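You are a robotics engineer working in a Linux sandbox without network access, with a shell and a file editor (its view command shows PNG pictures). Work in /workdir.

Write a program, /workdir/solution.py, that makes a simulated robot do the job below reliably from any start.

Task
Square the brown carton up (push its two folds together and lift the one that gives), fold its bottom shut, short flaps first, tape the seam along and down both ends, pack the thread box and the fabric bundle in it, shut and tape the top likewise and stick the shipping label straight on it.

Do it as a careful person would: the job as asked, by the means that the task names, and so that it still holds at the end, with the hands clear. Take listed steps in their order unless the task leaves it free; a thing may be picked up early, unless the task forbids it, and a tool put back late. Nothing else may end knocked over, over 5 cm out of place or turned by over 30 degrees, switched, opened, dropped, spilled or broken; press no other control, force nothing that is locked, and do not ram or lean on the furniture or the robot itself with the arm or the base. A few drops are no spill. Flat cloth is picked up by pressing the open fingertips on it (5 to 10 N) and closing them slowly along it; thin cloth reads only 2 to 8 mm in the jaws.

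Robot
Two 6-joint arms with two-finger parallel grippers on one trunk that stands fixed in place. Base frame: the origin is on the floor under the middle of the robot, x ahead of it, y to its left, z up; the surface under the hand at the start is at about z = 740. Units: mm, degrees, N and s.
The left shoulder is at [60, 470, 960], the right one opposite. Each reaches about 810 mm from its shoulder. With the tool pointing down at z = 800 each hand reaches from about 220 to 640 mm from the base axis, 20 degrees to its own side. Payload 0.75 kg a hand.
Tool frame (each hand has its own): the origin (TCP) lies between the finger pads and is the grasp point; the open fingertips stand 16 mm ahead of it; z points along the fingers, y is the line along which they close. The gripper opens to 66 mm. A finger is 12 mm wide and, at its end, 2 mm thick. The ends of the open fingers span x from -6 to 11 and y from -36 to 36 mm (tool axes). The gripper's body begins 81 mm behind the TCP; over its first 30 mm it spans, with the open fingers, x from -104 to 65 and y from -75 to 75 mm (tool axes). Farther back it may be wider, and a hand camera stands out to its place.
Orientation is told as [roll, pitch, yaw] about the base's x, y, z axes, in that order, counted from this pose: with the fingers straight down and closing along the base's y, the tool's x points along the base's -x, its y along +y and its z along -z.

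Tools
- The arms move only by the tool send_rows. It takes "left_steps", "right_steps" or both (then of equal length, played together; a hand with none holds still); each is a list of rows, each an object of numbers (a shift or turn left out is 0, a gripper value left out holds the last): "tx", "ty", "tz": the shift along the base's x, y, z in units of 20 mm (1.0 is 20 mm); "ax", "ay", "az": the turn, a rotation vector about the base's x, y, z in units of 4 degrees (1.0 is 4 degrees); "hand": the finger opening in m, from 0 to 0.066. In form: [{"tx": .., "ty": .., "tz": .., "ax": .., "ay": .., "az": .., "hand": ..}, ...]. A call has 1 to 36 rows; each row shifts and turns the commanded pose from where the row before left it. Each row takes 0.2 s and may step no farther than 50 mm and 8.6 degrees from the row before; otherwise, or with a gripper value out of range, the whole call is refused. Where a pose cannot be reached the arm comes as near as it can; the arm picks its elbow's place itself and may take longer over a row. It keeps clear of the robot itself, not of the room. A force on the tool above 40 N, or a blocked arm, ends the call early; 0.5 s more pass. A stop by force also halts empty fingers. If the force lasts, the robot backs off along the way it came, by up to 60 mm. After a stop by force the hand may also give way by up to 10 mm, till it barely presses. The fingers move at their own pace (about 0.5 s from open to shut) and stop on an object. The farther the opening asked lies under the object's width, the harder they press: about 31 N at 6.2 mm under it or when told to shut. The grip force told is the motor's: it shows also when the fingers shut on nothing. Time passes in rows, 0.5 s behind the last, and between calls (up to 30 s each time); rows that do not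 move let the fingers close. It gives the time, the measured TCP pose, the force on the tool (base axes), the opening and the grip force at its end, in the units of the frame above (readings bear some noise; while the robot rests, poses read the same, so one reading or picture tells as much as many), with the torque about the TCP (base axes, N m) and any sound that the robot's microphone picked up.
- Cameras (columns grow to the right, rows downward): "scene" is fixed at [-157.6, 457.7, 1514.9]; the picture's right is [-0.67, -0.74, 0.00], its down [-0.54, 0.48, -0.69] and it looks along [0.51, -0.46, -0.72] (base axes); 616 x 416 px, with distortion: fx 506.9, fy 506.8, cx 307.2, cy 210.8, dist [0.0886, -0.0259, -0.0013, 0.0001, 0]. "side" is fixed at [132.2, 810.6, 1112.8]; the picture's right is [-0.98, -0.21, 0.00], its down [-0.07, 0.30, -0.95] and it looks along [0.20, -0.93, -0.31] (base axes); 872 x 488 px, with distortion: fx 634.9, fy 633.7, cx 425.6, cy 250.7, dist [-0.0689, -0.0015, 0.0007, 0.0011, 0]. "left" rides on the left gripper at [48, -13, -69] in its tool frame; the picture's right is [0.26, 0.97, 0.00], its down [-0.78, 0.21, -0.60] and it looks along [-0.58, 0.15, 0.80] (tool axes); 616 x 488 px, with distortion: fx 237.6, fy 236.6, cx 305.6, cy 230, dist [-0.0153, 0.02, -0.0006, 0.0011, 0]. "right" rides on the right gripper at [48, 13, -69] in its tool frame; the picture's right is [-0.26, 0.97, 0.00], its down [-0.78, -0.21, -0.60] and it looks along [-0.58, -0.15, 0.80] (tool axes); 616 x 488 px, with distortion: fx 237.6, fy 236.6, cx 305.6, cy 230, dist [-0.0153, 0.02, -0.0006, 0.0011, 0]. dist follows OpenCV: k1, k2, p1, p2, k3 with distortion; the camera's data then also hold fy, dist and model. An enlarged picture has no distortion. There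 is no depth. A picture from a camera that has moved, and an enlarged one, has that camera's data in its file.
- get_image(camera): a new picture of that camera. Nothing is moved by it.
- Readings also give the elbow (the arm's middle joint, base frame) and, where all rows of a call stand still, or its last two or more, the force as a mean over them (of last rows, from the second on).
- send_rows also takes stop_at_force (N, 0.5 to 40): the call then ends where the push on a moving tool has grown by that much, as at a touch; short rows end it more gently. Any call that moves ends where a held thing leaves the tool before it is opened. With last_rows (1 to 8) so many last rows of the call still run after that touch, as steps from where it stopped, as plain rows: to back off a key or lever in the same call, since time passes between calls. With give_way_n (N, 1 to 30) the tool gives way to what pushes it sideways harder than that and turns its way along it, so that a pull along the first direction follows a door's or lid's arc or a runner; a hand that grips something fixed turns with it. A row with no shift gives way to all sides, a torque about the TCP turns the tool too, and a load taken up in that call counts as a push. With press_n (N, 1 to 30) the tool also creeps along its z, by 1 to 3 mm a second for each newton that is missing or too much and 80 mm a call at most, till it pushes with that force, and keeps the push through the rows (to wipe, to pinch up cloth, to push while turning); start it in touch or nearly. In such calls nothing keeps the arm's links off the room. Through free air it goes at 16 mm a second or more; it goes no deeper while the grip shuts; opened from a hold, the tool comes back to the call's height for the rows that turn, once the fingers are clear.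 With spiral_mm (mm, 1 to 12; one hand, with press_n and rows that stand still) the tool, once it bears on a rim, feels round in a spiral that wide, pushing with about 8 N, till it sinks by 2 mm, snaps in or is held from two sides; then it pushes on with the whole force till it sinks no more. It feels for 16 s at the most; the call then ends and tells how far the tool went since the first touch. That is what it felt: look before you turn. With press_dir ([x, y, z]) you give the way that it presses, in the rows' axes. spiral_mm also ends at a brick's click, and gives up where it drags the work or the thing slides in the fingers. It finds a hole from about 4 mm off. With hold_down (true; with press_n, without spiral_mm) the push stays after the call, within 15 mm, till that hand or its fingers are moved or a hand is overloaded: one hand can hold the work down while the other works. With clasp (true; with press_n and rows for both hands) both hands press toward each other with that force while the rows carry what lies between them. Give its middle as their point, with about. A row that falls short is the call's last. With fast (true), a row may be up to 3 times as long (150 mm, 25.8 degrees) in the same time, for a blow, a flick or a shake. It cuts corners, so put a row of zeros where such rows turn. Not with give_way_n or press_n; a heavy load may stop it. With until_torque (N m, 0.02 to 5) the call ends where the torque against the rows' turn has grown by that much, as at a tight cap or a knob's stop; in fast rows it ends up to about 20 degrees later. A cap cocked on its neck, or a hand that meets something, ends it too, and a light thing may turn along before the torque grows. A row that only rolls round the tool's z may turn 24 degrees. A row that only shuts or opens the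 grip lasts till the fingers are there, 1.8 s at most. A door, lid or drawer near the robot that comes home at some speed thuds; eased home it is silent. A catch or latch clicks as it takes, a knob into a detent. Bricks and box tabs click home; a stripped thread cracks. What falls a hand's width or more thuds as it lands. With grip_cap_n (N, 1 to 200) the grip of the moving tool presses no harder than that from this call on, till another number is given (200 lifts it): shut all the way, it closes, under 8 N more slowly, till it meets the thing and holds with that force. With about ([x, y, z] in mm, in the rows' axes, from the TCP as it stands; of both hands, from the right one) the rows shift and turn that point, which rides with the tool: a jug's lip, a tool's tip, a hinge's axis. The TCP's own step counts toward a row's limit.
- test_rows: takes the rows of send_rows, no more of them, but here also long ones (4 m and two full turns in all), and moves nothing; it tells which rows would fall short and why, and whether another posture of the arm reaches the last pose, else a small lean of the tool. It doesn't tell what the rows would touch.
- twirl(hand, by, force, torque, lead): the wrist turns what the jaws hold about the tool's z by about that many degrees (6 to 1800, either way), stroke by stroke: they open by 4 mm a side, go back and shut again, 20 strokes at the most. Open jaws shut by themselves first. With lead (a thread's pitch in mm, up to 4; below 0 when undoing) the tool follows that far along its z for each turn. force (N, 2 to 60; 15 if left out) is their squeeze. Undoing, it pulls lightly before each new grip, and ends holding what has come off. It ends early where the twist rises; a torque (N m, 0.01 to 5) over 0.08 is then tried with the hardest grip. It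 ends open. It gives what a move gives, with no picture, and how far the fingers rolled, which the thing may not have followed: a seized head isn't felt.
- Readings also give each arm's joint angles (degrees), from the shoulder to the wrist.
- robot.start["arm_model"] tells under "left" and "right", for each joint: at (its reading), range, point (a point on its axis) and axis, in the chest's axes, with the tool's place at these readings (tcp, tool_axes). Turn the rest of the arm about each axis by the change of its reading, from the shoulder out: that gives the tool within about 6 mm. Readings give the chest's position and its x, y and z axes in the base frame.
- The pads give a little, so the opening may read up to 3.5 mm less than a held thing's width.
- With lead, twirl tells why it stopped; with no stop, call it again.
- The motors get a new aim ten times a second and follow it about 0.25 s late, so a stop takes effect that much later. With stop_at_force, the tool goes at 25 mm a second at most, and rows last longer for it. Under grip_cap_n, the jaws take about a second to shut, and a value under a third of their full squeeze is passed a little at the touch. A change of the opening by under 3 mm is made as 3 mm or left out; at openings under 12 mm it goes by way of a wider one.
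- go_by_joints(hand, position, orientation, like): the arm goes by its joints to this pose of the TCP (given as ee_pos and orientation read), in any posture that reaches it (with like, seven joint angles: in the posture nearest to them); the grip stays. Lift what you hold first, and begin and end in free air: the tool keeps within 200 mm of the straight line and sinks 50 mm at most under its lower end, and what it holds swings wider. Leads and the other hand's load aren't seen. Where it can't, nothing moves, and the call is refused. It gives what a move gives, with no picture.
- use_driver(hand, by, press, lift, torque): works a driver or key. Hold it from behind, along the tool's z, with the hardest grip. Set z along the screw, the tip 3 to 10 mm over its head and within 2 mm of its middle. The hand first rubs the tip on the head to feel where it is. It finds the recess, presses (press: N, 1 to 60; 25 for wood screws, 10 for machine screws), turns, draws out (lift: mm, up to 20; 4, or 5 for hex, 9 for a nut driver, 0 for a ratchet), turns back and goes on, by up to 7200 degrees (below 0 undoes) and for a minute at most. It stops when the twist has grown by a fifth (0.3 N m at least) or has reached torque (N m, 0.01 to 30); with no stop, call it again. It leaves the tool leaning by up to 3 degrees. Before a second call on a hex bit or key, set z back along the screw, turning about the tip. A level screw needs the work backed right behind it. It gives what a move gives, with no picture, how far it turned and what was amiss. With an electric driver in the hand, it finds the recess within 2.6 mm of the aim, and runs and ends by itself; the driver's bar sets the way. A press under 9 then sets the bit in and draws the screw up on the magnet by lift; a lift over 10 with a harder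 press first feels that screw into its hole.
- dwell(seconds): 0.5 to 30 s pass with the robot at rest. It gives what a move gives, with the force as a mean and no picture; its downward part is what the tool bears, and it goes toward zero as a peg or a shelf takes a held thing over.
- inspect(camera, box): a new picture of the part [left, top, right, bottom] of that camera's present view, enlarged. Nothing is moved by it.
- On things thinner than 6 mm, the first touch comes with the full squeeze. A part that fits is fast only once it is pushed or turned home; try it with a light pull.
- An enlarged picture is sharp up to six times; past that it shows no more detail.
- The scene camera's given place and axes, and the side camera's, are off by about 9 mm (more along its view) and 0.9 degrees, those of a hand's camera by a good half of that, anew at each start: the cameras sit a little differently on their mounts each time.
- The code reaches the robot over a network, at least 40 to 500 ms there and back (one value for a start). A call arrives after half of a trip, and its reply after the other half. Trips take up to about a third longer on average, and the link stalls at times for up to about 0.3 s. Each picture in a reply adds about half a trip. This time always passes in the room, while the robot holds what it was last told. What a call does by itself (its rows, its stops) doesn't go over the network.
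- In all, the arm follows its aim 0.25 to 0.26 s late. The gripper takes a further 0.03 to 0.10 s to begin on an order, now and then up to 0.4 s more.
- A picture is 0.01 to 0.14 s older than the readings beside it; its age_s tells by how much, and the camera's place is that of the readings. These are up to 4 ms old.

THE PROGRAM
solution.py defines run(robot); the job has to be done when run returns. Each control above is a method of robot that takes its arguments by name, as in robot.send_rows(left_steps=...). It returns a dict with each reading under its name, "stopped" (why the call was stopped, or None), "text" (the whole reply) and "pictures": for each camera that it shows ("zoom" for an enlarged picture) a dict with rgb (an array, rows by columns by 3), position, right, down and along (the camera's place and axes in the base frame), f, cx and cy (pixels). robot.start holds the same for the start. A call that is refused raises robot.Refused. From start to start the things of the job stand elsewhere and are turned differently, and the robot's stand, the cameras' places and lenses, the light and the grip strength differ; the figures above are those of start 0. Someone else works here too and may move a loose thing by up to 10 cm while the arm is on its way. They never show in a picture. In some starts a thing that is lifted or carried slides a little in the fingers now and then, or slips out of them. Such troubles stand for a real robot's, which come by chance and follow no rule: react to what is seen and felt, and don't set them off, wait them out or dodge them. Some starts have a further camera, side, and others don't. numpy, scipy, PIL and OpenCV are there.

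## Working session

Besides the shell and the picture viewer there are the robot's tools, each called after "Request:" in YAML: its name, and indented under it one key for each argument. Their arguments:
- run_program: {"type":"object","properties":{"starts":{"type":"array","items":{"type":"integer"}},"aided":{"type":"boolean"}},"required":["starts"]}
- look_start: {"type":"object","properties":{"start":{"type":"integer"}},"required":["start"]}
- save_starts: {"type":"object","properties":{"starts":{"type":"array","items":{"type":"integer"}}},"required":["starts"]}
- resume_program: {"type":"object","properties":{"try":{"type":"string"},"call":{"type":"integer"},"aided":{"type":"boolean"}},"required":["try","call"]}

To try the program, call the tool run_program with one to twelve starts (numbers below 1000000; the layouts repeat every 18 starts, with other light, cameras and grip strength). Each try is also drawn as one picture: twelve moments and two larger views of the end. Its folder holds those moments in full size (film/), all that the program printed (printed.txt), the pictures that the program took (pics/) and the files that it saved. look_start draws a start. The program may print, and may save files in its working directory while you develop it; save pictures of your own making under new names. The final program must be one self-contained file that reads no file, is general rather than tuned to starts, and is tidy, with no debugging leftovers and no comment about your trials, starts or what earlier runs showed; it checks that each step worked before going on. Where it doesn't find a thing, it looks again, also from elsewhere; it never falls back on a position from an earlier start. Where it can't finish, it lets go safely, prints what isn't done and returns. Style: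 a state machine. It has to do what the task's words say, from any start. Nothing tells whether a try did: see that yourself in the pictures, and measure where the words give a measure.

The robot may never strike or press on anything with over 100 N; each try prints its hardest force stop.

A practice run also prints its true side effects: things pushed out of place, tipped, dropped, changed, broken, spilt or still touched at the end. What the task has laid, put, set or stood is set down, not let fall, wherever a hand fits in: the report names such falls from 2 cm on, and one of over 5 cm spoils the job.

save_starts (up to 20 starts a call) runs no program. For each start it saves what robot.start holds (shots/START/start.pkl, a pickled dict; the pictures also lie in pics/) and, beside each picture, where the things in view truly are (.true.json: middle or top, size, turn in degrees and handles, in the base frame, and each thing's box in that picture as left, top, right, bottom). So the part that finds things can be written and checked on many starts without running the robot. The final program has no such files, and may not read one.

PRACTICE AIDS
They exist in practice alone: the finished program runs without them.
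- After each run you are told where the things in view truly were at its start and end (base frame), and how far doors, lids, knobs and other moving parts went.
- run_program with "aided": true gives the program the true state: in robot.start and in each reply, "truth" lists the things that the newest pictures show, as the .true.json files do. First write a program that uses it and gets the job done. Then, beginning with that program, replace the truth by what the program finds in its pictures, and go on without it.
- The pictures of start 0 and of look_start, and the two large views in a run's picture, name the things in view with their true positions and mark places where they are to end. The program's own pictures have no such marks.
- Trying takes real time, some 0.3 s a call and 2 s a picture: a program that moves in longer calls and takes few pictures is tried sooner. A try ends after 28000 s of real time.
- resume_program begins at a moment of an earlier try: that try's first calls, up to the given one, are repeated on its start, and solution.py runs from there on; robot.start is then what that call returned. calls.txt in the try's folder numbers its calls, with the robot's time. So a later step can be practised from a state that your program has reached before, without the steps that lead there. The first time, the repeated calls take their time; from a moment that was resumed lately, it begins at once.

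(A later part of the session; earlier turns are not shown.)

```bash
cd /workdir; cat src/f_open.py src/g_shut.py
```

```text
# ---------------------------------------------------------------- squaring the carton up

LEFT_FOLD = HALF[0] + 2.0  # the flat carton's edges, in its lying frame
RIGHT_FOLD = -HALF[0] - 2 * HALF[1] - 2.0
# A push opens the carton only if the fingertips' edges meet the folds level with the creases.
SQUEEZES = ((16, 4.2, 17), (17, 3.2, 20), (14, 5.2, 20))  # the left hand's lean, the right one's height, the push


def right_corner(wall):
    """Where the right fold is, in the lying frame, with the short walls raised by this angle."""
    return vec(0, -HALF[0] - 2 * HALF[1] * cos(wall), CARD + 2 * HALF[1] * sin(wall))


def next_when_lying(job):
    """The state that follows for a carton that lies on a long wall."""
    if job.wall > 8:
        return stand_tube if job.wall > 83 else square_up
    if not job.opening_place:  # the left hand needs room between the carton and the label's feeder
        job.opening_place = flat_pose(np.clip(job.eyes.thing("label", "left", closely=False).p[0] - 112, 372, 430), 22, 0)
    return snap_open if max(job.box.gap(job.opening_place) / vec(17, 7)) < 1 else place_flat


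def place_flat(job):
    """Drags the flat carton under both hands' fingertips to where there is room to open it."""
    arms, goal = job.arms, job.opening_place
    middle = Pose((0, -HALF[1], 0))

    def finger(hand, pose, height=0.0, push=0.0):
        spot = (pose @ middle)((0, 115 * SIDE[hand], 9 + height))
        return tool(spot, leaning(vec(-0.5, SIDE[hand], 0), 16, -EX)).pushing(-push * EZ)

    lying = job.approach("carton", lambda: {h: finger(h, job.box, 30) for h in HANDS}, dict.fromkeys(HANDS, 0))
    start, end = lying @ middle, goal @ middle
    way = [Pose(start.toward(end, min(1, 2 * s)).p, start.toward(end, s).R) @ middle.inv() for s in np.linspace(0, 1, 9)]
    job.must(arms.move({h: [finger(h, lying), finger(h, lying, push=5)] for h in HANDS}, step=9), "met something over the carton")
    job.note("pressed")
    job.must(arms.move({h: [finger(h, pose, push=5) for pose in way] for h in HANDS}, step=12), "could not drag the carton")
    job.note("dragged")
    arms.move({h: [finger(h, goal), finger(h, goal, 40)] for h in HANDS})
    return look_at_carton


def snap_open(job):
    """Pushes the two folds together and lifts the right one, which gives, until the walls rise."""
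    arms = job.arms
    lean, hover, hardest = SQUEEZES[job.retries % len(SQUEEZES)]

    def beside(hand, y, angle):
        outward = SIDE[hand] * EY
        return job.box @ tool((0, y + SIDE[hand] * 12 * cos(angle), 26), leaning(outward, angle, outward), (8, 0, TIP))

    lying = job.approach("carton", lambda: {"left": beside("left", LEFT_FOLD + 10, lean), "right": beside("right", RIGHT_FOLD - 8, 17)},
                         dict.fromkeys(HANDS, 0))
    across = lying.R[:, 1]
    arms.shift(dict.fromkeys(HANDS, -20 * EZ), step=8)
    job.must(arms.feel(dict.fromkeys(HANDS, -EZ), 30), "did not feel the table")
    job.note("down")
    right = arms.aim["right"].shifted(hover * EZ)
    arms.move({"left": arms.aim["left"].shifted(4 * EZ - 2 * across), "right": right.shifted(6 * EZ)}, step=8)
    arms.move({"left": arms.aim["left"].shifted(-3 * EZ - 6 * across), "right": right}, step=4)
    arms.trim("right", EZ, 0.7)
    job.must(arms.feel({"left": -across}, 44, 4), "did not feel the folds")
    job.note("in")
    left = arms.aim["left"].shifted(-EZ)

    def squeeze(stations, **options):
        """Takes the right fold to these angles of the walls with these pushes; the left hand leans out of their way."""
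        leans = [np.interp(wall, (35, 62), (0, 24 - lean)) for wall, _ in stations]
        return arms.move({"left": [left.turned(-more * lying.R[:, 0], left((8, 0, TIP))).pushing(-0.7 * push * across - 5 * EZ)
                                   for more, (_, push) in zip(leans, stations)],
                          "right": [right.shifted(lying.R @ (right_corner(wall) - right_corner(0))).pushing(push * across)
                                    for wall, push in stations]}, **options)

    job.must(squeeze(((0, 3), (0, 9), (4.2, 13), (4.2, hardest), (4.5, hardest)), rows=3), "the folds do not give")
    job.note("snap")
    job.must(squeeze(((9, hardest - 2), (16, 11), (25, 8), (35, 7)), step=9), "the folds do not give")
    job.note("35")
    highest = 63 if arms.lead("right") @ across < 6 else 35
    job.must(squeeze([(wall, 6) for wall in range(35, highest + 1, 4)], step=14), "the walls do not rise")
    job.note("70")
    squeeze([(wall, 2 - (highest - wall) / 12) for wall in range(highest - 11, 7, -11)], step=22)
    arms.shift({"left": 10 * across + 50 * EZ, "right": -15 * across + 60 * EZ})
    return look_at_carton


def square_up(job):
    """Bends the walls far past upright, so that they spring back to square."""
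    arms = job.arms
    level = dict.fromkeys(HANDS, 0.0)  # how much higher than seen each hand has felt its support

    def slid(wall):
        """The carton goes to the right as it narrows, which makes room for the left hand."""
        room = np.clip(job.box.p[1] + 80, 0, 2 * HALF[1] * (cos(job.wall) - cos(np.clip(wall, job.wall, max(job.wall, 75)))))
        return job.box @ Pose((0, -room, 0))

    def corner(wall, push=0.0, down=0.0, height=0.0, gap=0.0):
        """The open right hand astride the upper right corner, one fingertip on the top."""
        reach = WIDE / cos(20) if wall < 70 else WIDE * (cos(20) + sin(20) * cos(wall) / sin(wall))
        spot = right_corner(wall) + (0, reach - CARD * sin(wall) - gap, CARD + level["right"] + height)
        return (slid(wall) @ tool(spot, leaning(-EY, 20, -EX), (2, WIDE / 2, TIP))).pushing(job.box.R @ (0, push, -down))

    def blocking(wall, gap=0.0, height=2.0):
        """The left fingertips at the foot of the left wall, which keep the carton from sliding."""
        lean = np.interp(wall, (40, 88), (15, 44))
        pose = slid(wall) @ tool((0, LEFT_FOLD + 3 + gap, level["left"] + height), leaning(EY, lean, -EX), (2, 0, TIP))
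        return pose.pushing(-np.clip(wall / 20, 1, 4) * (gap == 0) * job.box.R[:, 1])

    lying = job.approach("carton", lambda: {"left": blocking(job.wall, 14, 30), "right": corner(job.wall, height=26, gap=20)},
                         {"left": 0})
    first = job.wall
    job.must(arms.move({"left": blocking(first, 12, 6), "right": corner(first, height=9, gap=20)}, step=8),
             "met something beside the carton")
    job.must(arms.feel({"left": -EZ}, 27), "did not feel the table")
    level["left"] = arms.aim["left"].p[2] - blocking(first, 12, 0).p[2]
    arms.move({"left": [blocking(first, 12, 8), blocking(first, 8, 3)]}, step=4)
    job.note("under")
    walls = np.linspace(first, 86, 15)
    job.must(arms.move({"left": [blocking(a) for a in walls], "right": [corner(a, np.interp(a, (20, 60), (1, 3)), 0, 9) for a in walls]},
                       step=12, spin=4), "the walls do not rise")
    job.note("86")
    job.must(arms.feel({"right": -EZ}, 27), "did not feel the carton's top")
    level["right"] = arms.aim["right"].p[2] - corner(86).p[2]
    job.must(arms.move({"left": blocking(90), "right": corner(90, 3, 17)}, step=4), "the walls do not rise")
    job.note("90")
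    job.must(arms.move({"left": [blocking(90, 14, 14), blocking(90, 30, 50), blocking(40, 90, 170).shifted(slid(90).p - slid(40).p)]},
                       step=16), "the left hand is caught")
    job.note("left gone")
    job.must(arms.move({"right": [corner(a, 3, np.interp(a, (100, 135), (17, 10))) for a in range(95, 136, 5)]}, step=8),
             "the walls do not bend")
    job.robot.dwell(seconds=3)
    job.note("135")
    arms.move({"right": [corner(a, height=9, gap=5) for a in range(130, 79, -10)]}, step=14)
    arms.shift({"right": lying.R @ (0, -40, 50)})
    return look_at_carton


def stand_tube(job):
    """Stands the square tube up with its bottom flaps on top."""
    goal = flat_pose(np.clip(job.box.p[0] - 22, 345, 385), 0, 0)
    job.stances = ("lying", "bottom")
    stand_up(job, side_flap_holds(HALF[0], 39, 30, 19), HEIGHT / 2 + FLAP, HALF[1] + CARD, goal)
    return look_at_carton
# ---------------------------------------------------------------- shutting an end

def work_place(height):
    """Where the standing carton is in easy reach of both hands and of the tape gun."""
    return flat_pose(*((396, -50) if height > TABLE + HEIGHT + FLAP / 2 else (418, -42)), -23, height)


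def astray(box, distance, angle):
    """Whether the carton stands farther than that from the work place."""
    return max(box.gap(work_place(box.p[2])) / vec(distance, angle)) > 1


def next_when_standing(job):
    """The state that follows for a standing carton, by how far its upper end is shut."""
    long, short = [job.flaps[h] for h in HANDS], [job.flaps["near"], job.flaps["far"]]
    if job.end in job.taped and min(long) > 74:
        return turn_over if job.end == "bottom" else take_label
    job.taped.discard(job.end)
    if min(long) > 38:
        return hold_shut
    if max(long) > 22:
        return fold_long_flaps
    if job.end not in job.splayed or max(long) > -4 or astray(job.box, 40, 13):
        return place_carton
    if job.end == "top" and still_to_pack(job):
        return pack
    return fold_long_flaps if min(short) > 62 else fold_short_flaps


def long_flap_pinch(hand, angle):
    """A hand's hold on the upper edge of the long flap on its side."""
    x, tilt = {"left": (-35, 35), "right": (20, 0)}[hand]
    upright = Pose((x, SIDE[hand] * (HALF[1] + CARD / 2), 57), axes((sin(tilt), 0, -cos(tilt)), x=-EX))
    return flap(hand, angle) @ flap(hand, 0).inv() @ upright


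def place_carton(job):
    """Carries the open carton to the work place by its long flaps and bends them out of the way."""
    arms = job.arms
    splay = {"left": -10, "right": -14}
    holds = {h: long_flap_pinch(h, min(splay[h], job.flaps[h])) for h in HANDS}

    def astride(hand):
        return job.box @ Pose(long_flap_pinch(hand, job.flaps[hand]).p, holds[hand].R)

    box = job.approach("carton", lambda: {h: astride(h).shifted(65 * EZ) for h in HANDS})
    job.must(arms.move({h: [astride(h), box @ holds[h]] for h in HANDS}, step=10), "met something at the long flaps")
    arms.grip(dict.fromkeys(HANDS, 0), rows=5)
    job.note("pinched")
    job.must(min(arms.opening.values()) > 1, "missed a long flap")
    goal = work_place(box.p[2])
    way = [box.toward(goal, s).shifted(12 * EZ) for s in np.linspace(0, 1, 8)] + [goal.shifted(-3 * EZ)]
    job.must(arms.move({h: [p @ holds[h] for p in way] for h in HANDS}, step=14, spin=4), "could not carry the carton")
    job.note("carried")

    def bent(share):
        return {h: goal.shifted(-5 * EZ) @ long_flap_pinch(h, splay[h] + share * out) for h, out in (("left", -40), ("right", -56))}

    job.must(arms.move({h: [bent(s)[h] for s in np.linspace(0, 1, 11)] for h in HANDS}), "could not bend the flaps out")
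    job.robot.dwell(seconds=1.5)
    job.note("bent")
    arms.move({h: [bent(s)[h] for s in (0.8, 0.6, 0.4, 0.3)] for h in HANDS})
    arms.grip(dict.fromkeys(HANDS, 50))
    arms.shift({h: -50 * arms.at[h].R[:, 2] + 20 * EZ for h in HANDS})
    job.splayed.add(job.end)
    return look_at_carton


def short_flap_push(hand, angle):
    """Shut fingers on the outer face of a short flap: the left hand's on the near one, the right's on the far."""
    back = np.interp(angle, (105, 135), (0.34, 0.12))
    name, across, lean, roll = {"left": ("near", 5, (back, 0.09), 30), "right": ("far", 30, (-0.1, 0.53), -115)}[hand]
    spot = flap(name, angle)((0, CARD, 60)) + across * EY
    return tool(spot, axes((*lean, -1), x=rz(roll) @ EX), (2, 0, TIP))


def fold_short_flaps(job):
    """Bends both short flaps well past level, so that they stay nearly shut by themselves."""
    arms = job.arms
    first = {"left": job.flaps["near"] - 25, "right": job.flaps["far"] - 25}
    deepest = 138 if job.end == "bottom" else 124
    outside = {h: short_flap_push(h, first[h]) for h in HANDS}
    box = job.approach("carton", lambda: {h: job.box @ outside[h].shifted((0, 40 * SIDE[h], 55)) for h in HANDS}, dict.fromkeys(HANDS, 0))
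    job.must(arms.move({h: box @ outside[h] for h in HANDS}, step=14), "met something beside the short flaps")
    arms.move({h: [box @ short_flap_push(h, a) for a in np.linspace(first[h], deepest, 16)] for h in HANDS}, step=11)
    job.robot.dwell(seconds=3)
    job.note("deep")
    arms.move({h: [box @ short_flap_push(h, a) for a in (120, 100, 80, 60)] for h in HANDS}, step=14)
    arms.shift({h: -80 * arms.aim[h].R[:, 2] for h in HANDS})
    return look_at_carton


def right_flap_push(angle, x=45.0):
    """The right hand's shut fingers on the outer face of the right flap."""
    return tool(flap("right", angle)((-x, CARD, 52)), leaning(-EY, 22, -EY))


def astride_seam(angle=90.0):
    """The open left hand with one fingertip on the left flap; once that is shut, the other is on the right one."""
    return tool(flap("left", angle)((-55, CARD, 60 - angle / 8)), leaning(-EX, 50, EX), (-4, -WIDE / 2, TIP))


def fold_long_flaps(job):
    """The right hand holds the short flaps down until the left flap covers them; then the right flap follows."""
    arms = job.arms
    tilt, covered = (80, 75) if job.end == "bottom" else (61, 63)
    uncovered = job.flaps["left"] < 22

    def between(height, aside=0.0):
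        return job.box @ tool((0, 13 - aside, height), leaning(-EY, 22, -EY))

    def edge(angle, back=0.0):
        return job.box @ flap("left", angle) @ Pose((-88 - back, CARD / 2, 52), axes((sin(tilt), 0, -cos(tilt)), x=EZ))

    def outside(height):
        return job.box @ right_flap_push(job.flaps["right"], -25).shifted((0, -50, height))

    box = job.approach("carton", lambda: {"right": between(105, 25) if uncovered else outside(60),
                                          "left": edge(job.flaps["left"], 70).shifted(70 * EZ)})
    first, angles = job.flaps["left"], job.flaps
    job.must(arms.move({"right": between(40) if uncovered else arms.aim["right"], "left": edge(first, 50)}, step=15),
             "met something over the flaps")
    arms.settle(HANDS)
    job.note("above")
    job.must(arms.move({"right": between(-24) if uncovered else arms.aim["right"], "left": edge(first)}, step=7),
             "could not press the short flaps down")
    arms.grip({"left": 0})
    job.note("down")
    job.must(arms.opening["left"] > 1, "missed the left flap")
    job.must(arms.move({"left": [edge(a).shifted(-5 * EZ) for a in np.linspace(first, 55, 12)]}, step=6), "the left flap jams")
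    job.note("B55")
    if uncovered:
        job.must(arms.move({"right": [between(20, 20), between(115, 45)]}), "the right hand is caught")
    arms.move({"left": [edge(a).shifted(-6 * EZ) for a in (60, covered)], "right": [outside(75), outside(60)]},
              step=15, grips={"right": 0})
    job.note("B75")
    job.must(arms.move({"right": outside(0)}, step=15), "met something beside the right flap")
    way = [box @ right_flap_push(a, np.interp(a, (55, 85), (-25, 45))).shifted(-2 * EZ) for a in np.linspace(angles["right"], 85, 14)]
    job.must(arms.move({"right": way + [(box @ right_flap_push(90)).pushing(-8 * EZ)]}, step=12), "the right flap jams")
    job.note("A90")
    arms.grip({"left": 20})
    arms.move({"left": edge(covered, 48).shifted(14 * EZ)}, step=10)
    job.note("left out")
    above = box @ astride_seam(15).shifted(25 * EZ)
    arms.move({"left": [above.shifted(box.R @ (-80, 0, 5)), above]}, step=15, grips={"left": WIDE})
    arms.settle(["left"])
    job.must(arms.move({"left": [box @ astride_seam(a) for a in range(15, 91, 15)]}, step=8), "the left flap jams")
    return hand_over


def hold_shut(job):
    """Puts both hands back on long flaps that have stayed nearly shut."""
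    arms = job.arms
    holds = {"left": astride_seam(), "right": right_flap_push(90)}
    box = job.approach("carton", lambda: {h: (job.box @ holds[h]).shifted(75 * EZ) for h in HANDS}, {"right": 0})
    job.must(arms.move({"left": box @ holds["left"], "right": (box @ holds["right"]).pushing(-8 * EZ)}, step=10),
             "could not press the flaps down")
    return hand_over


def hand_over(job):
    """Slides the carton to the work place under both hands, if need be, and leaves the left one holding it shut."""
    arms, box = job.arms, job.box
    if astray(box, 20, 6):
        way = [box.toward(work_place(box.p[2]), s) for s in np.linspace(0, 1, 8)]
        job.must(arms.move({"left": [(p @ astride_seam()).pushing(-8 * EZ) for p in way],
                            "right": [(p @ right_flap_push(90)).pushing(-8 * EZ) for p in way]}, step=8), "could not slide the carton")
        box = way[-1]
    job.must(arms.move({"left": (box @ astride_seam()).pushing(-17 * EZ)}), "could not hold the carton")
    arms.move({"right": box @ right_flap_push(90).shifted((0, -40, 70))})
    job.note("held")
    job.eyes.carton(job.stances, ["right"])
    job.must(job.flaps["right"] > 75, "the right flap is not shut")
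    job.must(not astray(job.box, 45, 13), "the carton is out of the tape gun's reach")
    return take_gun
```

```bash
cd /workdir; cat src/h_tape.py src/i_pack.py src/j_label.py
```

```text
# ---------------------------------------------------------------- taping

def gun_hold(pitch, tcp=(-48, -17, 5)):
    """The tool in the gun's frame: on the handle, with the camera toward the nose."""
    return Pose(tcp, ry(-pitch) @ DOWN @ rz(180))


def rollable(hand, pose, limit=168.0):
    """The pose, rolled just enough about the fingers for the wrist to reach it."""
    roll = inverse(hand, pose)[5]
    return pose @ Pose(R=rz(-SIDE[hand] * (np.clip(roll, -limit, limit) - roll)))


def rolling(hold, box, x, z, tilt, y=0.0, push=(0, 0)):
    """The hand's pose with the roller's middle x along the seam and z over the top, pushing along and up.

    Under load the gun twists a little about the fingers.
    """
    gun = box @ Pose((x, y, z + CARD), ry(tilt) @ NOSE_DOWN) @ Pose(-ROLLER)
    hand = gun @ hold
    force = box.R @ (push[0], 0, push[1])
    load = hand.pushing(force, gun(ROLLER)).push + hand.pushing(GUN_WEIGHT * EZ, gun(GUN_BALANCE)).push
    twist = np.clip(0.007 * load[3:] @ hand.R[:, 2], -6, 6)
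    return (hand @ Pose(R=rz(twist))).pushing(force, gun(ROLLER))


def gun_aloft(job):
    """Two poses high over the gun's place: as it was picked up, and turned for the seam."""
    high = rollable("right", job.gun_home @ gun_hold(5)).shifted(230 * EZ)
    return high, Pose(high.p + 40 * EZ, axes(-EZ, y=rolling(job.gun_hold, work_place(0), 0, 0, 0).R[:, 1]))


def take_gun(job):
    """Picks the tape gun up; in a light grip it tips, nose down, until its handle rests against the hand."""
    arms = job.arms

    def grip(height):
        return {"right": rollable("right", job.eyes.pose("tape gun") @ gun_hold(5)).shifted(height * EZ)}

    job.eyes.thing("tape gun", "right")
    lying = job.approach("tape gun", lambda: grip(65), {"right": 56})
    job.gun_home = job.gun_home or lying
    job.must(arms.move(grip(0), step=9), "met something at the tape gun")
    arms.grip({"right": 0}, rows=7, grip_cap_n=12)
    job.note("gripped")
    job.must(arms.opening["right"] > 15, "missed the tape gun")
    arms.carry("right", GUN_WEIGHT, gun_hold(52).inv()(GUN_BALANCE))
    arms.shift({"right": 230 * EZ}, step=14)
    arms.grip({"right": 0}, grip_cap_n=200)
    job.note("up")
    job.gun_hold = job.eyes.gun_hold()
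    return tape_seam


def tape_seam(job):
    """Rolls one strip up the far end, along the seam and down the near end, and cuts it off.

    The tape rips as it is laid and snaps as it is cut. A strip that did not sound so is not counted.
    """
    arms, box, faults = job.arms, job.box, []
    end = HALF[0] + CARD + ROLLER_RADIUS
    holding = arms.aim["left"]

    def roll(*stations, step=5):
        """Each station: x, z and tilt of the roller, and its push along and up, which the left hand counters."""
        right = [rolling(job.gun_hold, box, x, z, tilt, push=push) for x, z, tilt, *push in stations]
        left = [holding.pushing(holding.push[:3] - 0.6 * along * (abs(along) > 2) * box.R[:, 0]) for *_, along, _ in stations]
        if not arms.move({"left": left, "right": right}, step=step, spin=3):
            faults.append("the tape gun was stopped on the carton")

    def stick(x, z, tilt, way, pushes):
        """Presses harder and harder till the tape is heard; gives that push."""
        for push in pushes:
            roll((x, z, tilt, *(push * vec(*way))))
            if "rip" in arms.sounds:
                break
        return push

    def listen(where):
        if "rip" not in arms.sounds or "snap" in arms.sounds:
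            faults.append("the tape did not stick " + where)
        arms.sounds.clear()

    arms.swing({"right": gun_aloft(job)[1]})
    arms.swing({"right": rolling(job.gun_hold, box, end + 20, -10, -11, -150)})
    job.must(arms.move({"right": rolling(job.gun_hold, box, end + 14, -48, -13)}, step=15), "met something behind the carton")
    arms.settle(["right"])
    job.note("ready")
    job.gun_hold = job.eyes.gun_hold()
    arms.sounds.clear()
    roll((end + 8, -48, -13, 0, 0), (end, -48, -13, 0, 0), step=6)
    force = 1.5 + stick(end, -48, -13, (-1, 0), (5, 6.5, 8, 9.5))
    job.note("on far")
    roll((end, -12, -15, -force, 0))
    arms.trim("right", EZ)
    job.note("far top")
    listen("to the far end")
    roll((end + 4, -6, -15, 0, 0), (end + 4, 24, -15, 0, 0), step=10)
    arms.settle(["right"])
    roll((99, 22, -15, 0, 0), step=10)
    arms.settle(["right"])
    job.note("over")
    arms.sounds[:] = [sound for sound in arms.sounds if sound != "rip"]
    roll((99, ROLLER_RADIUS, -15, 0, -11))
    flat = ROLLER_RADIUS - np.clip(arms.lead("right")[2], 0, 12)
    force = 1.5 + stick(99, flat, -15, (0, -1), (11, 13.5, 16, 18.5))
    job.note("on top")
    roll((60, flat, -15, -1, -force), (10, flat, -15, -1, -force), step=9)
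    listen("along the seam")
    job.note("mid")

    side = box @ tool((0, 56, CARD), leaning(EY, 50, EY))
    arms.move({"left": Pose(holding.p + box.R @ (-30, 20, 50), holding.R)}, step=12)
    arms.swing({"left": Pose(box((-80, 130, 80)), holding.toward(side, 0.5).R)})
    arms.swing({"left": side.shifted(box.R @ (0, 25, 45))})
    arms.move({"left": side.shifted(20 * EZ)})
    arms.settle(["left"])
    holding = side.pushing(-17 * EZ)
    arms.move({"left": holding}, step=8)
    job.note("side")

    roll((-60, flat, -18, -1, -force), (-103, flat, -26, -1, 0.5 - force), step=9)
    job.note("off")
    roll((-106, flat, -30, 0, 0), step=30)
    job.gun_hold = job.eyes.gun_hold()
    roll((-end - 10, 6, -45, 0, 0), (-end - 10, -13, -63, 0, 0), step=30)
    arms.settle(["right"])
    job.note("round")
    listen("along the seam")
    roll((-end, -13, -65, 0, 0), step=4)
    force = 1.5 + stick(-end, -13, -65, (1, 0), (5, 6.5, 8, 9.5))
    job.note("edge")
    roll((-end, -50, -65, force, 0))
    arms.trim("right", EZ, 5)
    job.note("wall")
    listen("to the near end")
    for station in ((-end, -50, -55, 0, 0), (-end - 1, -52, -26, 0, 0), (-end, -56, -16, 1, 0), (-end - 25, -75, -10, 0, 0)):
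        if "snap" not in arms.sounds:
            roll(station)
    job.note("cut")
    arms.move({"right": [rolling(job.gun_hold, box, -end - 35, -55, -35), rolling(job.gun_hold, box, -end - 25, 40, -25, -60)]}, step=15)
    arms.move({"right": rolling(job.gun_hold, box, -60, 50, -10, -190), "left": side.shifted(box.R @ (0, 50, 70))})
    if faults:
        print("The strip has to be laid again:", faults[0])
    else:
        job.taped.add(job.end)
    return return_gun


def return_gun(job):
    """Sets the gun's nose down where it lay and lowers its handle round that point."""
    arms = job.arms
    high, turned = gun_aloft(job)
    nose = job.gun_home((ROLLER[0] + ROLLER_RADIUS, 0, 0)) * (1, 1, 0) + (TABLE + 3) * EZ
    level = rollable("right", job.gun_home @ gun_hold(5, (-54, -18, 3)))

    def lowered(dip):
        return Pose(level.turned(job.gun_home.R @ (0, dip, 0), nose).p, level.R)

    arms.swing({"right": turned})
    arms.swing({"right": high})
    arms.move({"right": lowered(43).shifted(25 * EZ)})
    arms.settle(["right"])
    job.note("over")
    arms.move({"right": lowered(43)}, step=8, grips={"right": 0}, grip_cap_n=12)
    arms.carry("right", 1.5)
    job.must(arms.move({"right": [lowered(a) for a in range(40, -1, -4)]}, step=10), "could not lay the tape gun down")
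    job.note("down")
    arms.carry("right", 0)
    arms.grip({"right": 50}, grip_cap_n=200)
    arms.shift({"right": -70 * level.R[:, 2] + 60 * EZ}, step=20)
    job.note("laid")
    return look_at_carton
# ---------------------------------------------------------------- turning over and packing

def facing_away(thing, hand):
    """The frame of a thing that looks the same from both ends, with its x away from a hand's shoulder."""
    return thing @ Pose(R=rz(180 * (thing.R[:, 0] @ (thing.p - shoulder(hand)) < 0)))


def carry(job, holds, way, what):
    """Both hands take what they hold through the poses of its way."""
    job.must(job.arms.move({h: [pose @ holds[h] for pose in way] for h in HANDS}, step=14, spin=4), what)


def tipping(start, goal, reach, stand):
    """The way of a carton's middle while it is tipped by 90 degrees, near side up, just over the table.

    It reaches so far ahead of its middle, and stands so far under it.
    """
    way = []
    for angle in np.arange(0, 91, 7.5):
        pose = start.toward(goal, angle / 90) @ Pose(R=ry(angle))
        pose.p[2] = TABLE + reach * sin(angle) + stand * cos(angle) + 15
        way.append(pose)
    return way + [way[-1].shifted(-17 * EZ)]


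def side_flap_holds(span, height, pitch, splay):
    """Both hands' holds, from the lying carton's middle, on the two upright flaps at its near end."""
    return {h: Pose((-106, SIDE[h] * (span + CARD / 2), height), axes((cos(pitch), 0, -sin(pitch)), x=-EZ))
            .turned(-SIDE[h] * splay * EZ, vec(-HEIGHT / 2, SIDE[h] * span, 0)) for h in HANDS}


def stand_up(job, holds, reach, stand, goal):
    """Stands the lying carton up on its far end."""
    arms = job.arms

    def middle():
        return flat_pose(*job.box.p[:2], job.box.yaw, TABLE + stand)

    def astride(hand, back=0.0):
        return middle() @ holds[hand].shifted(-SIDE[hand] * 9 * EY) @ Pose(-back * EZ)

    job.approach("carton", lambda: {h: astride(h, 55) for h in HANDS})
    lying = middle()
    job.must(arms.move({h: [astride(h), lying @ holds[h]] for h in HANDS}, step=10), "met something at the flaps")
    arms.grip(dict.fromkeys(HANDS, 0), rows=5)
    job.note("pinched")
    job.must(min(arms.opening.values()) > 1, "missed a flap")
    carry(job, holds, tipping(lying, goal, reach, stand), "could not stand the carton up")
    job.note("stood")
    arms.grip(dict.fromkeys(HANDS, 50))
    arms.shift({h: 50 * EZ + goal.R @ (-15, 10 * SIDE[h], 0) for h in HANDS})


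def turn_over(job):
    """Clasps the carton between the open hands and lays it on its far end."""
    arms = job.arms

    def middle():
        return job.box.shifted(-HEIGHT / 2 * EZ)

    def slanted(hand, slant):
        side = SIDE[hand]
        return tool((-42, side * (HALF[1] + CARD), 4),
                    axes((sin(slant), -side * cos(slant), 0), x=-vec(cos(slant), side * sin(slant), 0)))

    first = {h: easiest(h, [middle()], [slanted(h, s) for s in slants]) for h, slants in (("left", (28, 20, 36)), ("right", (10, 3, -4, 18)))}
    last = {"left": slanted("left", 28), "right": slanted("right", 20)}

    def clasp(hand, share, gap=0.0, push=0.0):
        pose = way[round(share * (len(way) - 1))] if share else middle()
        outward = SIDE[hand] * pose.R[:, 1]
        return (pose @ first[hand].toward(last[hand], share)).shifted(gap * outward).pushing(-push * outward)

    job.approach("carton", lambda: {h: clasp(h, 0, 35) for h in HANDS}, dict.fromkeys(HANDS, 56))
    job.stances = ("bottom", "tipped")
    way = [pose.shifted(3 * EZ) for pose in tipping(middle(), flat_pose(450, -30, -3), HALF[0] + CARD, HEIGHT / 2 + FLAP)]
    way[-1] = way[-2].shifted(-20 * EZ)
    job.must(arms.move({h: [clasp(h, 0), clasp(h, 0, push=9)] for h in HANDS}, step=8), "could not clasp the carton")
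    job.note("clasped")
    job.must(arms.move({h: [clasp(h, s, push=9) for s in np.linspace(0.01, 1, len(way))] for h in HANDS}, step=12, spin=4),
             "could not tip the carton")
    job.note("tipped")
    arms.move({h: [clasp(h, 1), clasp(h, 1, 35)] for h in HANDS}, step=10)
    return look_at_carton


def stand_on_bottom(job):
    """Takes the tipped carton by its long flaps and stands it on its taped bottom."""
    job.stances = ("tipped", "top")
    stand_up(job, side_flap_holds(HALF[1], 12, 20, 17), HEIGHT / 2 + CARD, HALF[0] + CARD, flat_pose(402, -30, -4))
    return look_at_carton


GOODS = {"thread box": ("left", vec(125, 52, 44)), "fabric bundle": ("right", vec(130, 54, 38))}


def still_to_pack(job):
    """The goods that are not in the carton: what was laid in it counts once it has been seen there."""
    job.packed |= {name for name in job.laid if job.eyes.shows_inside(name)}
    return [name for name in GOODS if name not in job.packed]


def pack(job):
    """Lays the next of the goods into the carton, lengthwise against the wall across from the hand."""
    arms, box = job.arms, job.box
    name = still_to_pack(job)[0]
    hand, size = GOODS[name]
    side = SIDE[hand]
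    hold = tool((0, 0, size[2] - 21), leaning(-EX, 12, -EX))

    def grip(height):
        return {hand: (facing_away(job.eyes.pose(name), hand) @ hold).shifted(height * EZ)}

    job.eyes.thing(name, hand)
    job.approach(name, lambda: grip(70))
    job.must(arms.move(grip(0), step=8), "met something at the " + name)
    arms.grip({hand: 0}, rows=5)
    job.note("gripped")
    job.must(arms.opening[hand] > 35, "missed the " + name)
    arms.carry(hand, 1.0)

    def inside(across, height, tilt):
        """The thing's underside so far across, and its lower edge so high over the floor."""
        lift = CARD - HEIGHT + height + size[1] / 2 * sin(tilt)
        return box @ Pose((-3, -side * across, lift), rx(-side * tilt)) @ hold

    arms.travel({hand: inside(0, 195, 10)}, margin=55)
    job.laid.add(name)
    job.note("carried")
    job.must(arms.move({hand: [inside(5, 95, 12), inside(42, 55, 20)]}, step=12), "could not get into the carton")
    job.must(arms.move({hand: inside(44, 8, 20)}, step=8), "could not lay the " + name + " down")
    job.note("in")
    arms.carry(hand, 0)
    arms.grip({hand: size[1] + 10})
    job.note("let go")
    arms.move({hand: [inside(32, 50, 20), inside(5, 110, 12), inside(0, 170, 10)]}, step=12)
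    return look_at_carton
# ---------------------------------------------------------------- the label

LABEL = vec(114, 76)  # its frame has its origin in its middle and x from the end that stands out of the feeder
PINCH = 14.0          # so much of it is between the fingers


def label_hold(slant, camera):
    """The left tool in the label's frame: the fingers over and under its free end."""
    ahead = rz(slant) @ (cos(25), 0, -sin(25))
    return tool((PINCH - LABEL[0] / 2, 0, 0), axes(ahead, x=camera * rz(slant) @ EY))


def label_place(box):
    return box @ Pose((0, 30, CARD))


def take_label(job):
    """Pinches the end of the label that stands out and draws it off the feeder."""
    arms = job.arms
    box = job.box
    label = facing_away(job.eyes.thing("label", "left"), "left")

    def merit(hold):
        poses = [label @ hold, (label @ hold).shifted(label.R @ (-110, 0, 30)), label_place(box) @ hold]
        return min(25, *(ease("left", p) for p in poses)) - abs(heading(hold.R[:, 2])) / 3

    hold = max((label_hold(s, c) for s in range(-30, 31, 10) for c in (1, -1)), key=merit)
    grip = label @ hold
    arms.travel({"left": grip.shifted(label.R @ (-50, 0, 8))}, grips={"left": 36})
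    job.note("pregrasp")
    job.must(arms.move({"left": grip}, step=6), "met something at the label")
    arms.grip({"left": 0})
    job.note("pinched")
    arms.shift({"left": label.R @ (-50, 0, 6)}, step=6)
    job.note("half")
    arms.shift({"left": label.R @ (-50, 0, 25)}, step=8)
    job.note("drawn")
    arms.shift({"left": 70 * EZ})
    job.note("up")
    job.label_hold = hold
    return stick_label


def stick_label(job):
    """Lays the label down from its far end, holds it there while the left fingers leave it, and wipes it on."""
    arms = job.arms
    job.eyes.carton(job.stances, ["right"])
    place, hold = label_place(job.box), job.label_hold
    free = LABEL[0] - PINCH

    def lowered(angle):
        """The label, stuck at its far end, rising to the fingers at this angle."""
        return (place @ hold).shifted(place.R @ (free * (1 - cos(angle)), 0, free * sin(angle) + 2))

    def finger(x, y=0.0, height=0.0, push=0.0):
        return (place @ tool((x, y, height), leaning(-EY, 28, -EY))).pushing(-push * EZ)

    arms.move({"left": Pose(np.r_[arms.aim["left"].p[:2], lowered(42).p[2] + 45], arms.aim["left"].R)})
    arms.move({"left": lowered(42).shifted(30 * EZ)})
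    arms.settle(["left"])
    job.note("label over")
    job.must(arms.move({"left": [lowered(a) for a in (42, 34, 26, 18, 11, 5)]}, step=7), "could not lay the label down")
    job.note("label laid")
    arms.travel({"right": finger(45, 0, 30)}, grips={"right": 0})
    job.must(arms.move({"right": [finger(45), finger(45, push=7), finger(0, push=7)]}, step=8), "could not press the label")
    job.note("pressed")
    arms.move({"left": lowered(5).shifted(7 * EZ)}, rows=4, grips={"left": 14})
    job.note("opened")
    arms.shift({"left": place.R @ (-35, 0, 3)}, step=5)
    job.note("out")
    arms.shift({"left": place.R @ (-40, 70, 70)})
    strokes = [finger(-52, push=7), finger(-52, 0, 14)]
    for x, y in ((-52, 26), (-52, -26), (52, -26), (52, 26)):
        strokes += [finger(0, y / 3, 14), finger(0, y / 3, push=7), finger(x / 4, y, push=7), finger(x, y, push=7), finger(x, y, 14)]
    job.must(arms.move({"right": strokes}, step=14), "could not wipe the label on")
    job.note("wiped")
    arms.shift({"right": (0, -80, 70)})
    job.eyes.carton(job.stances)
    return None
```

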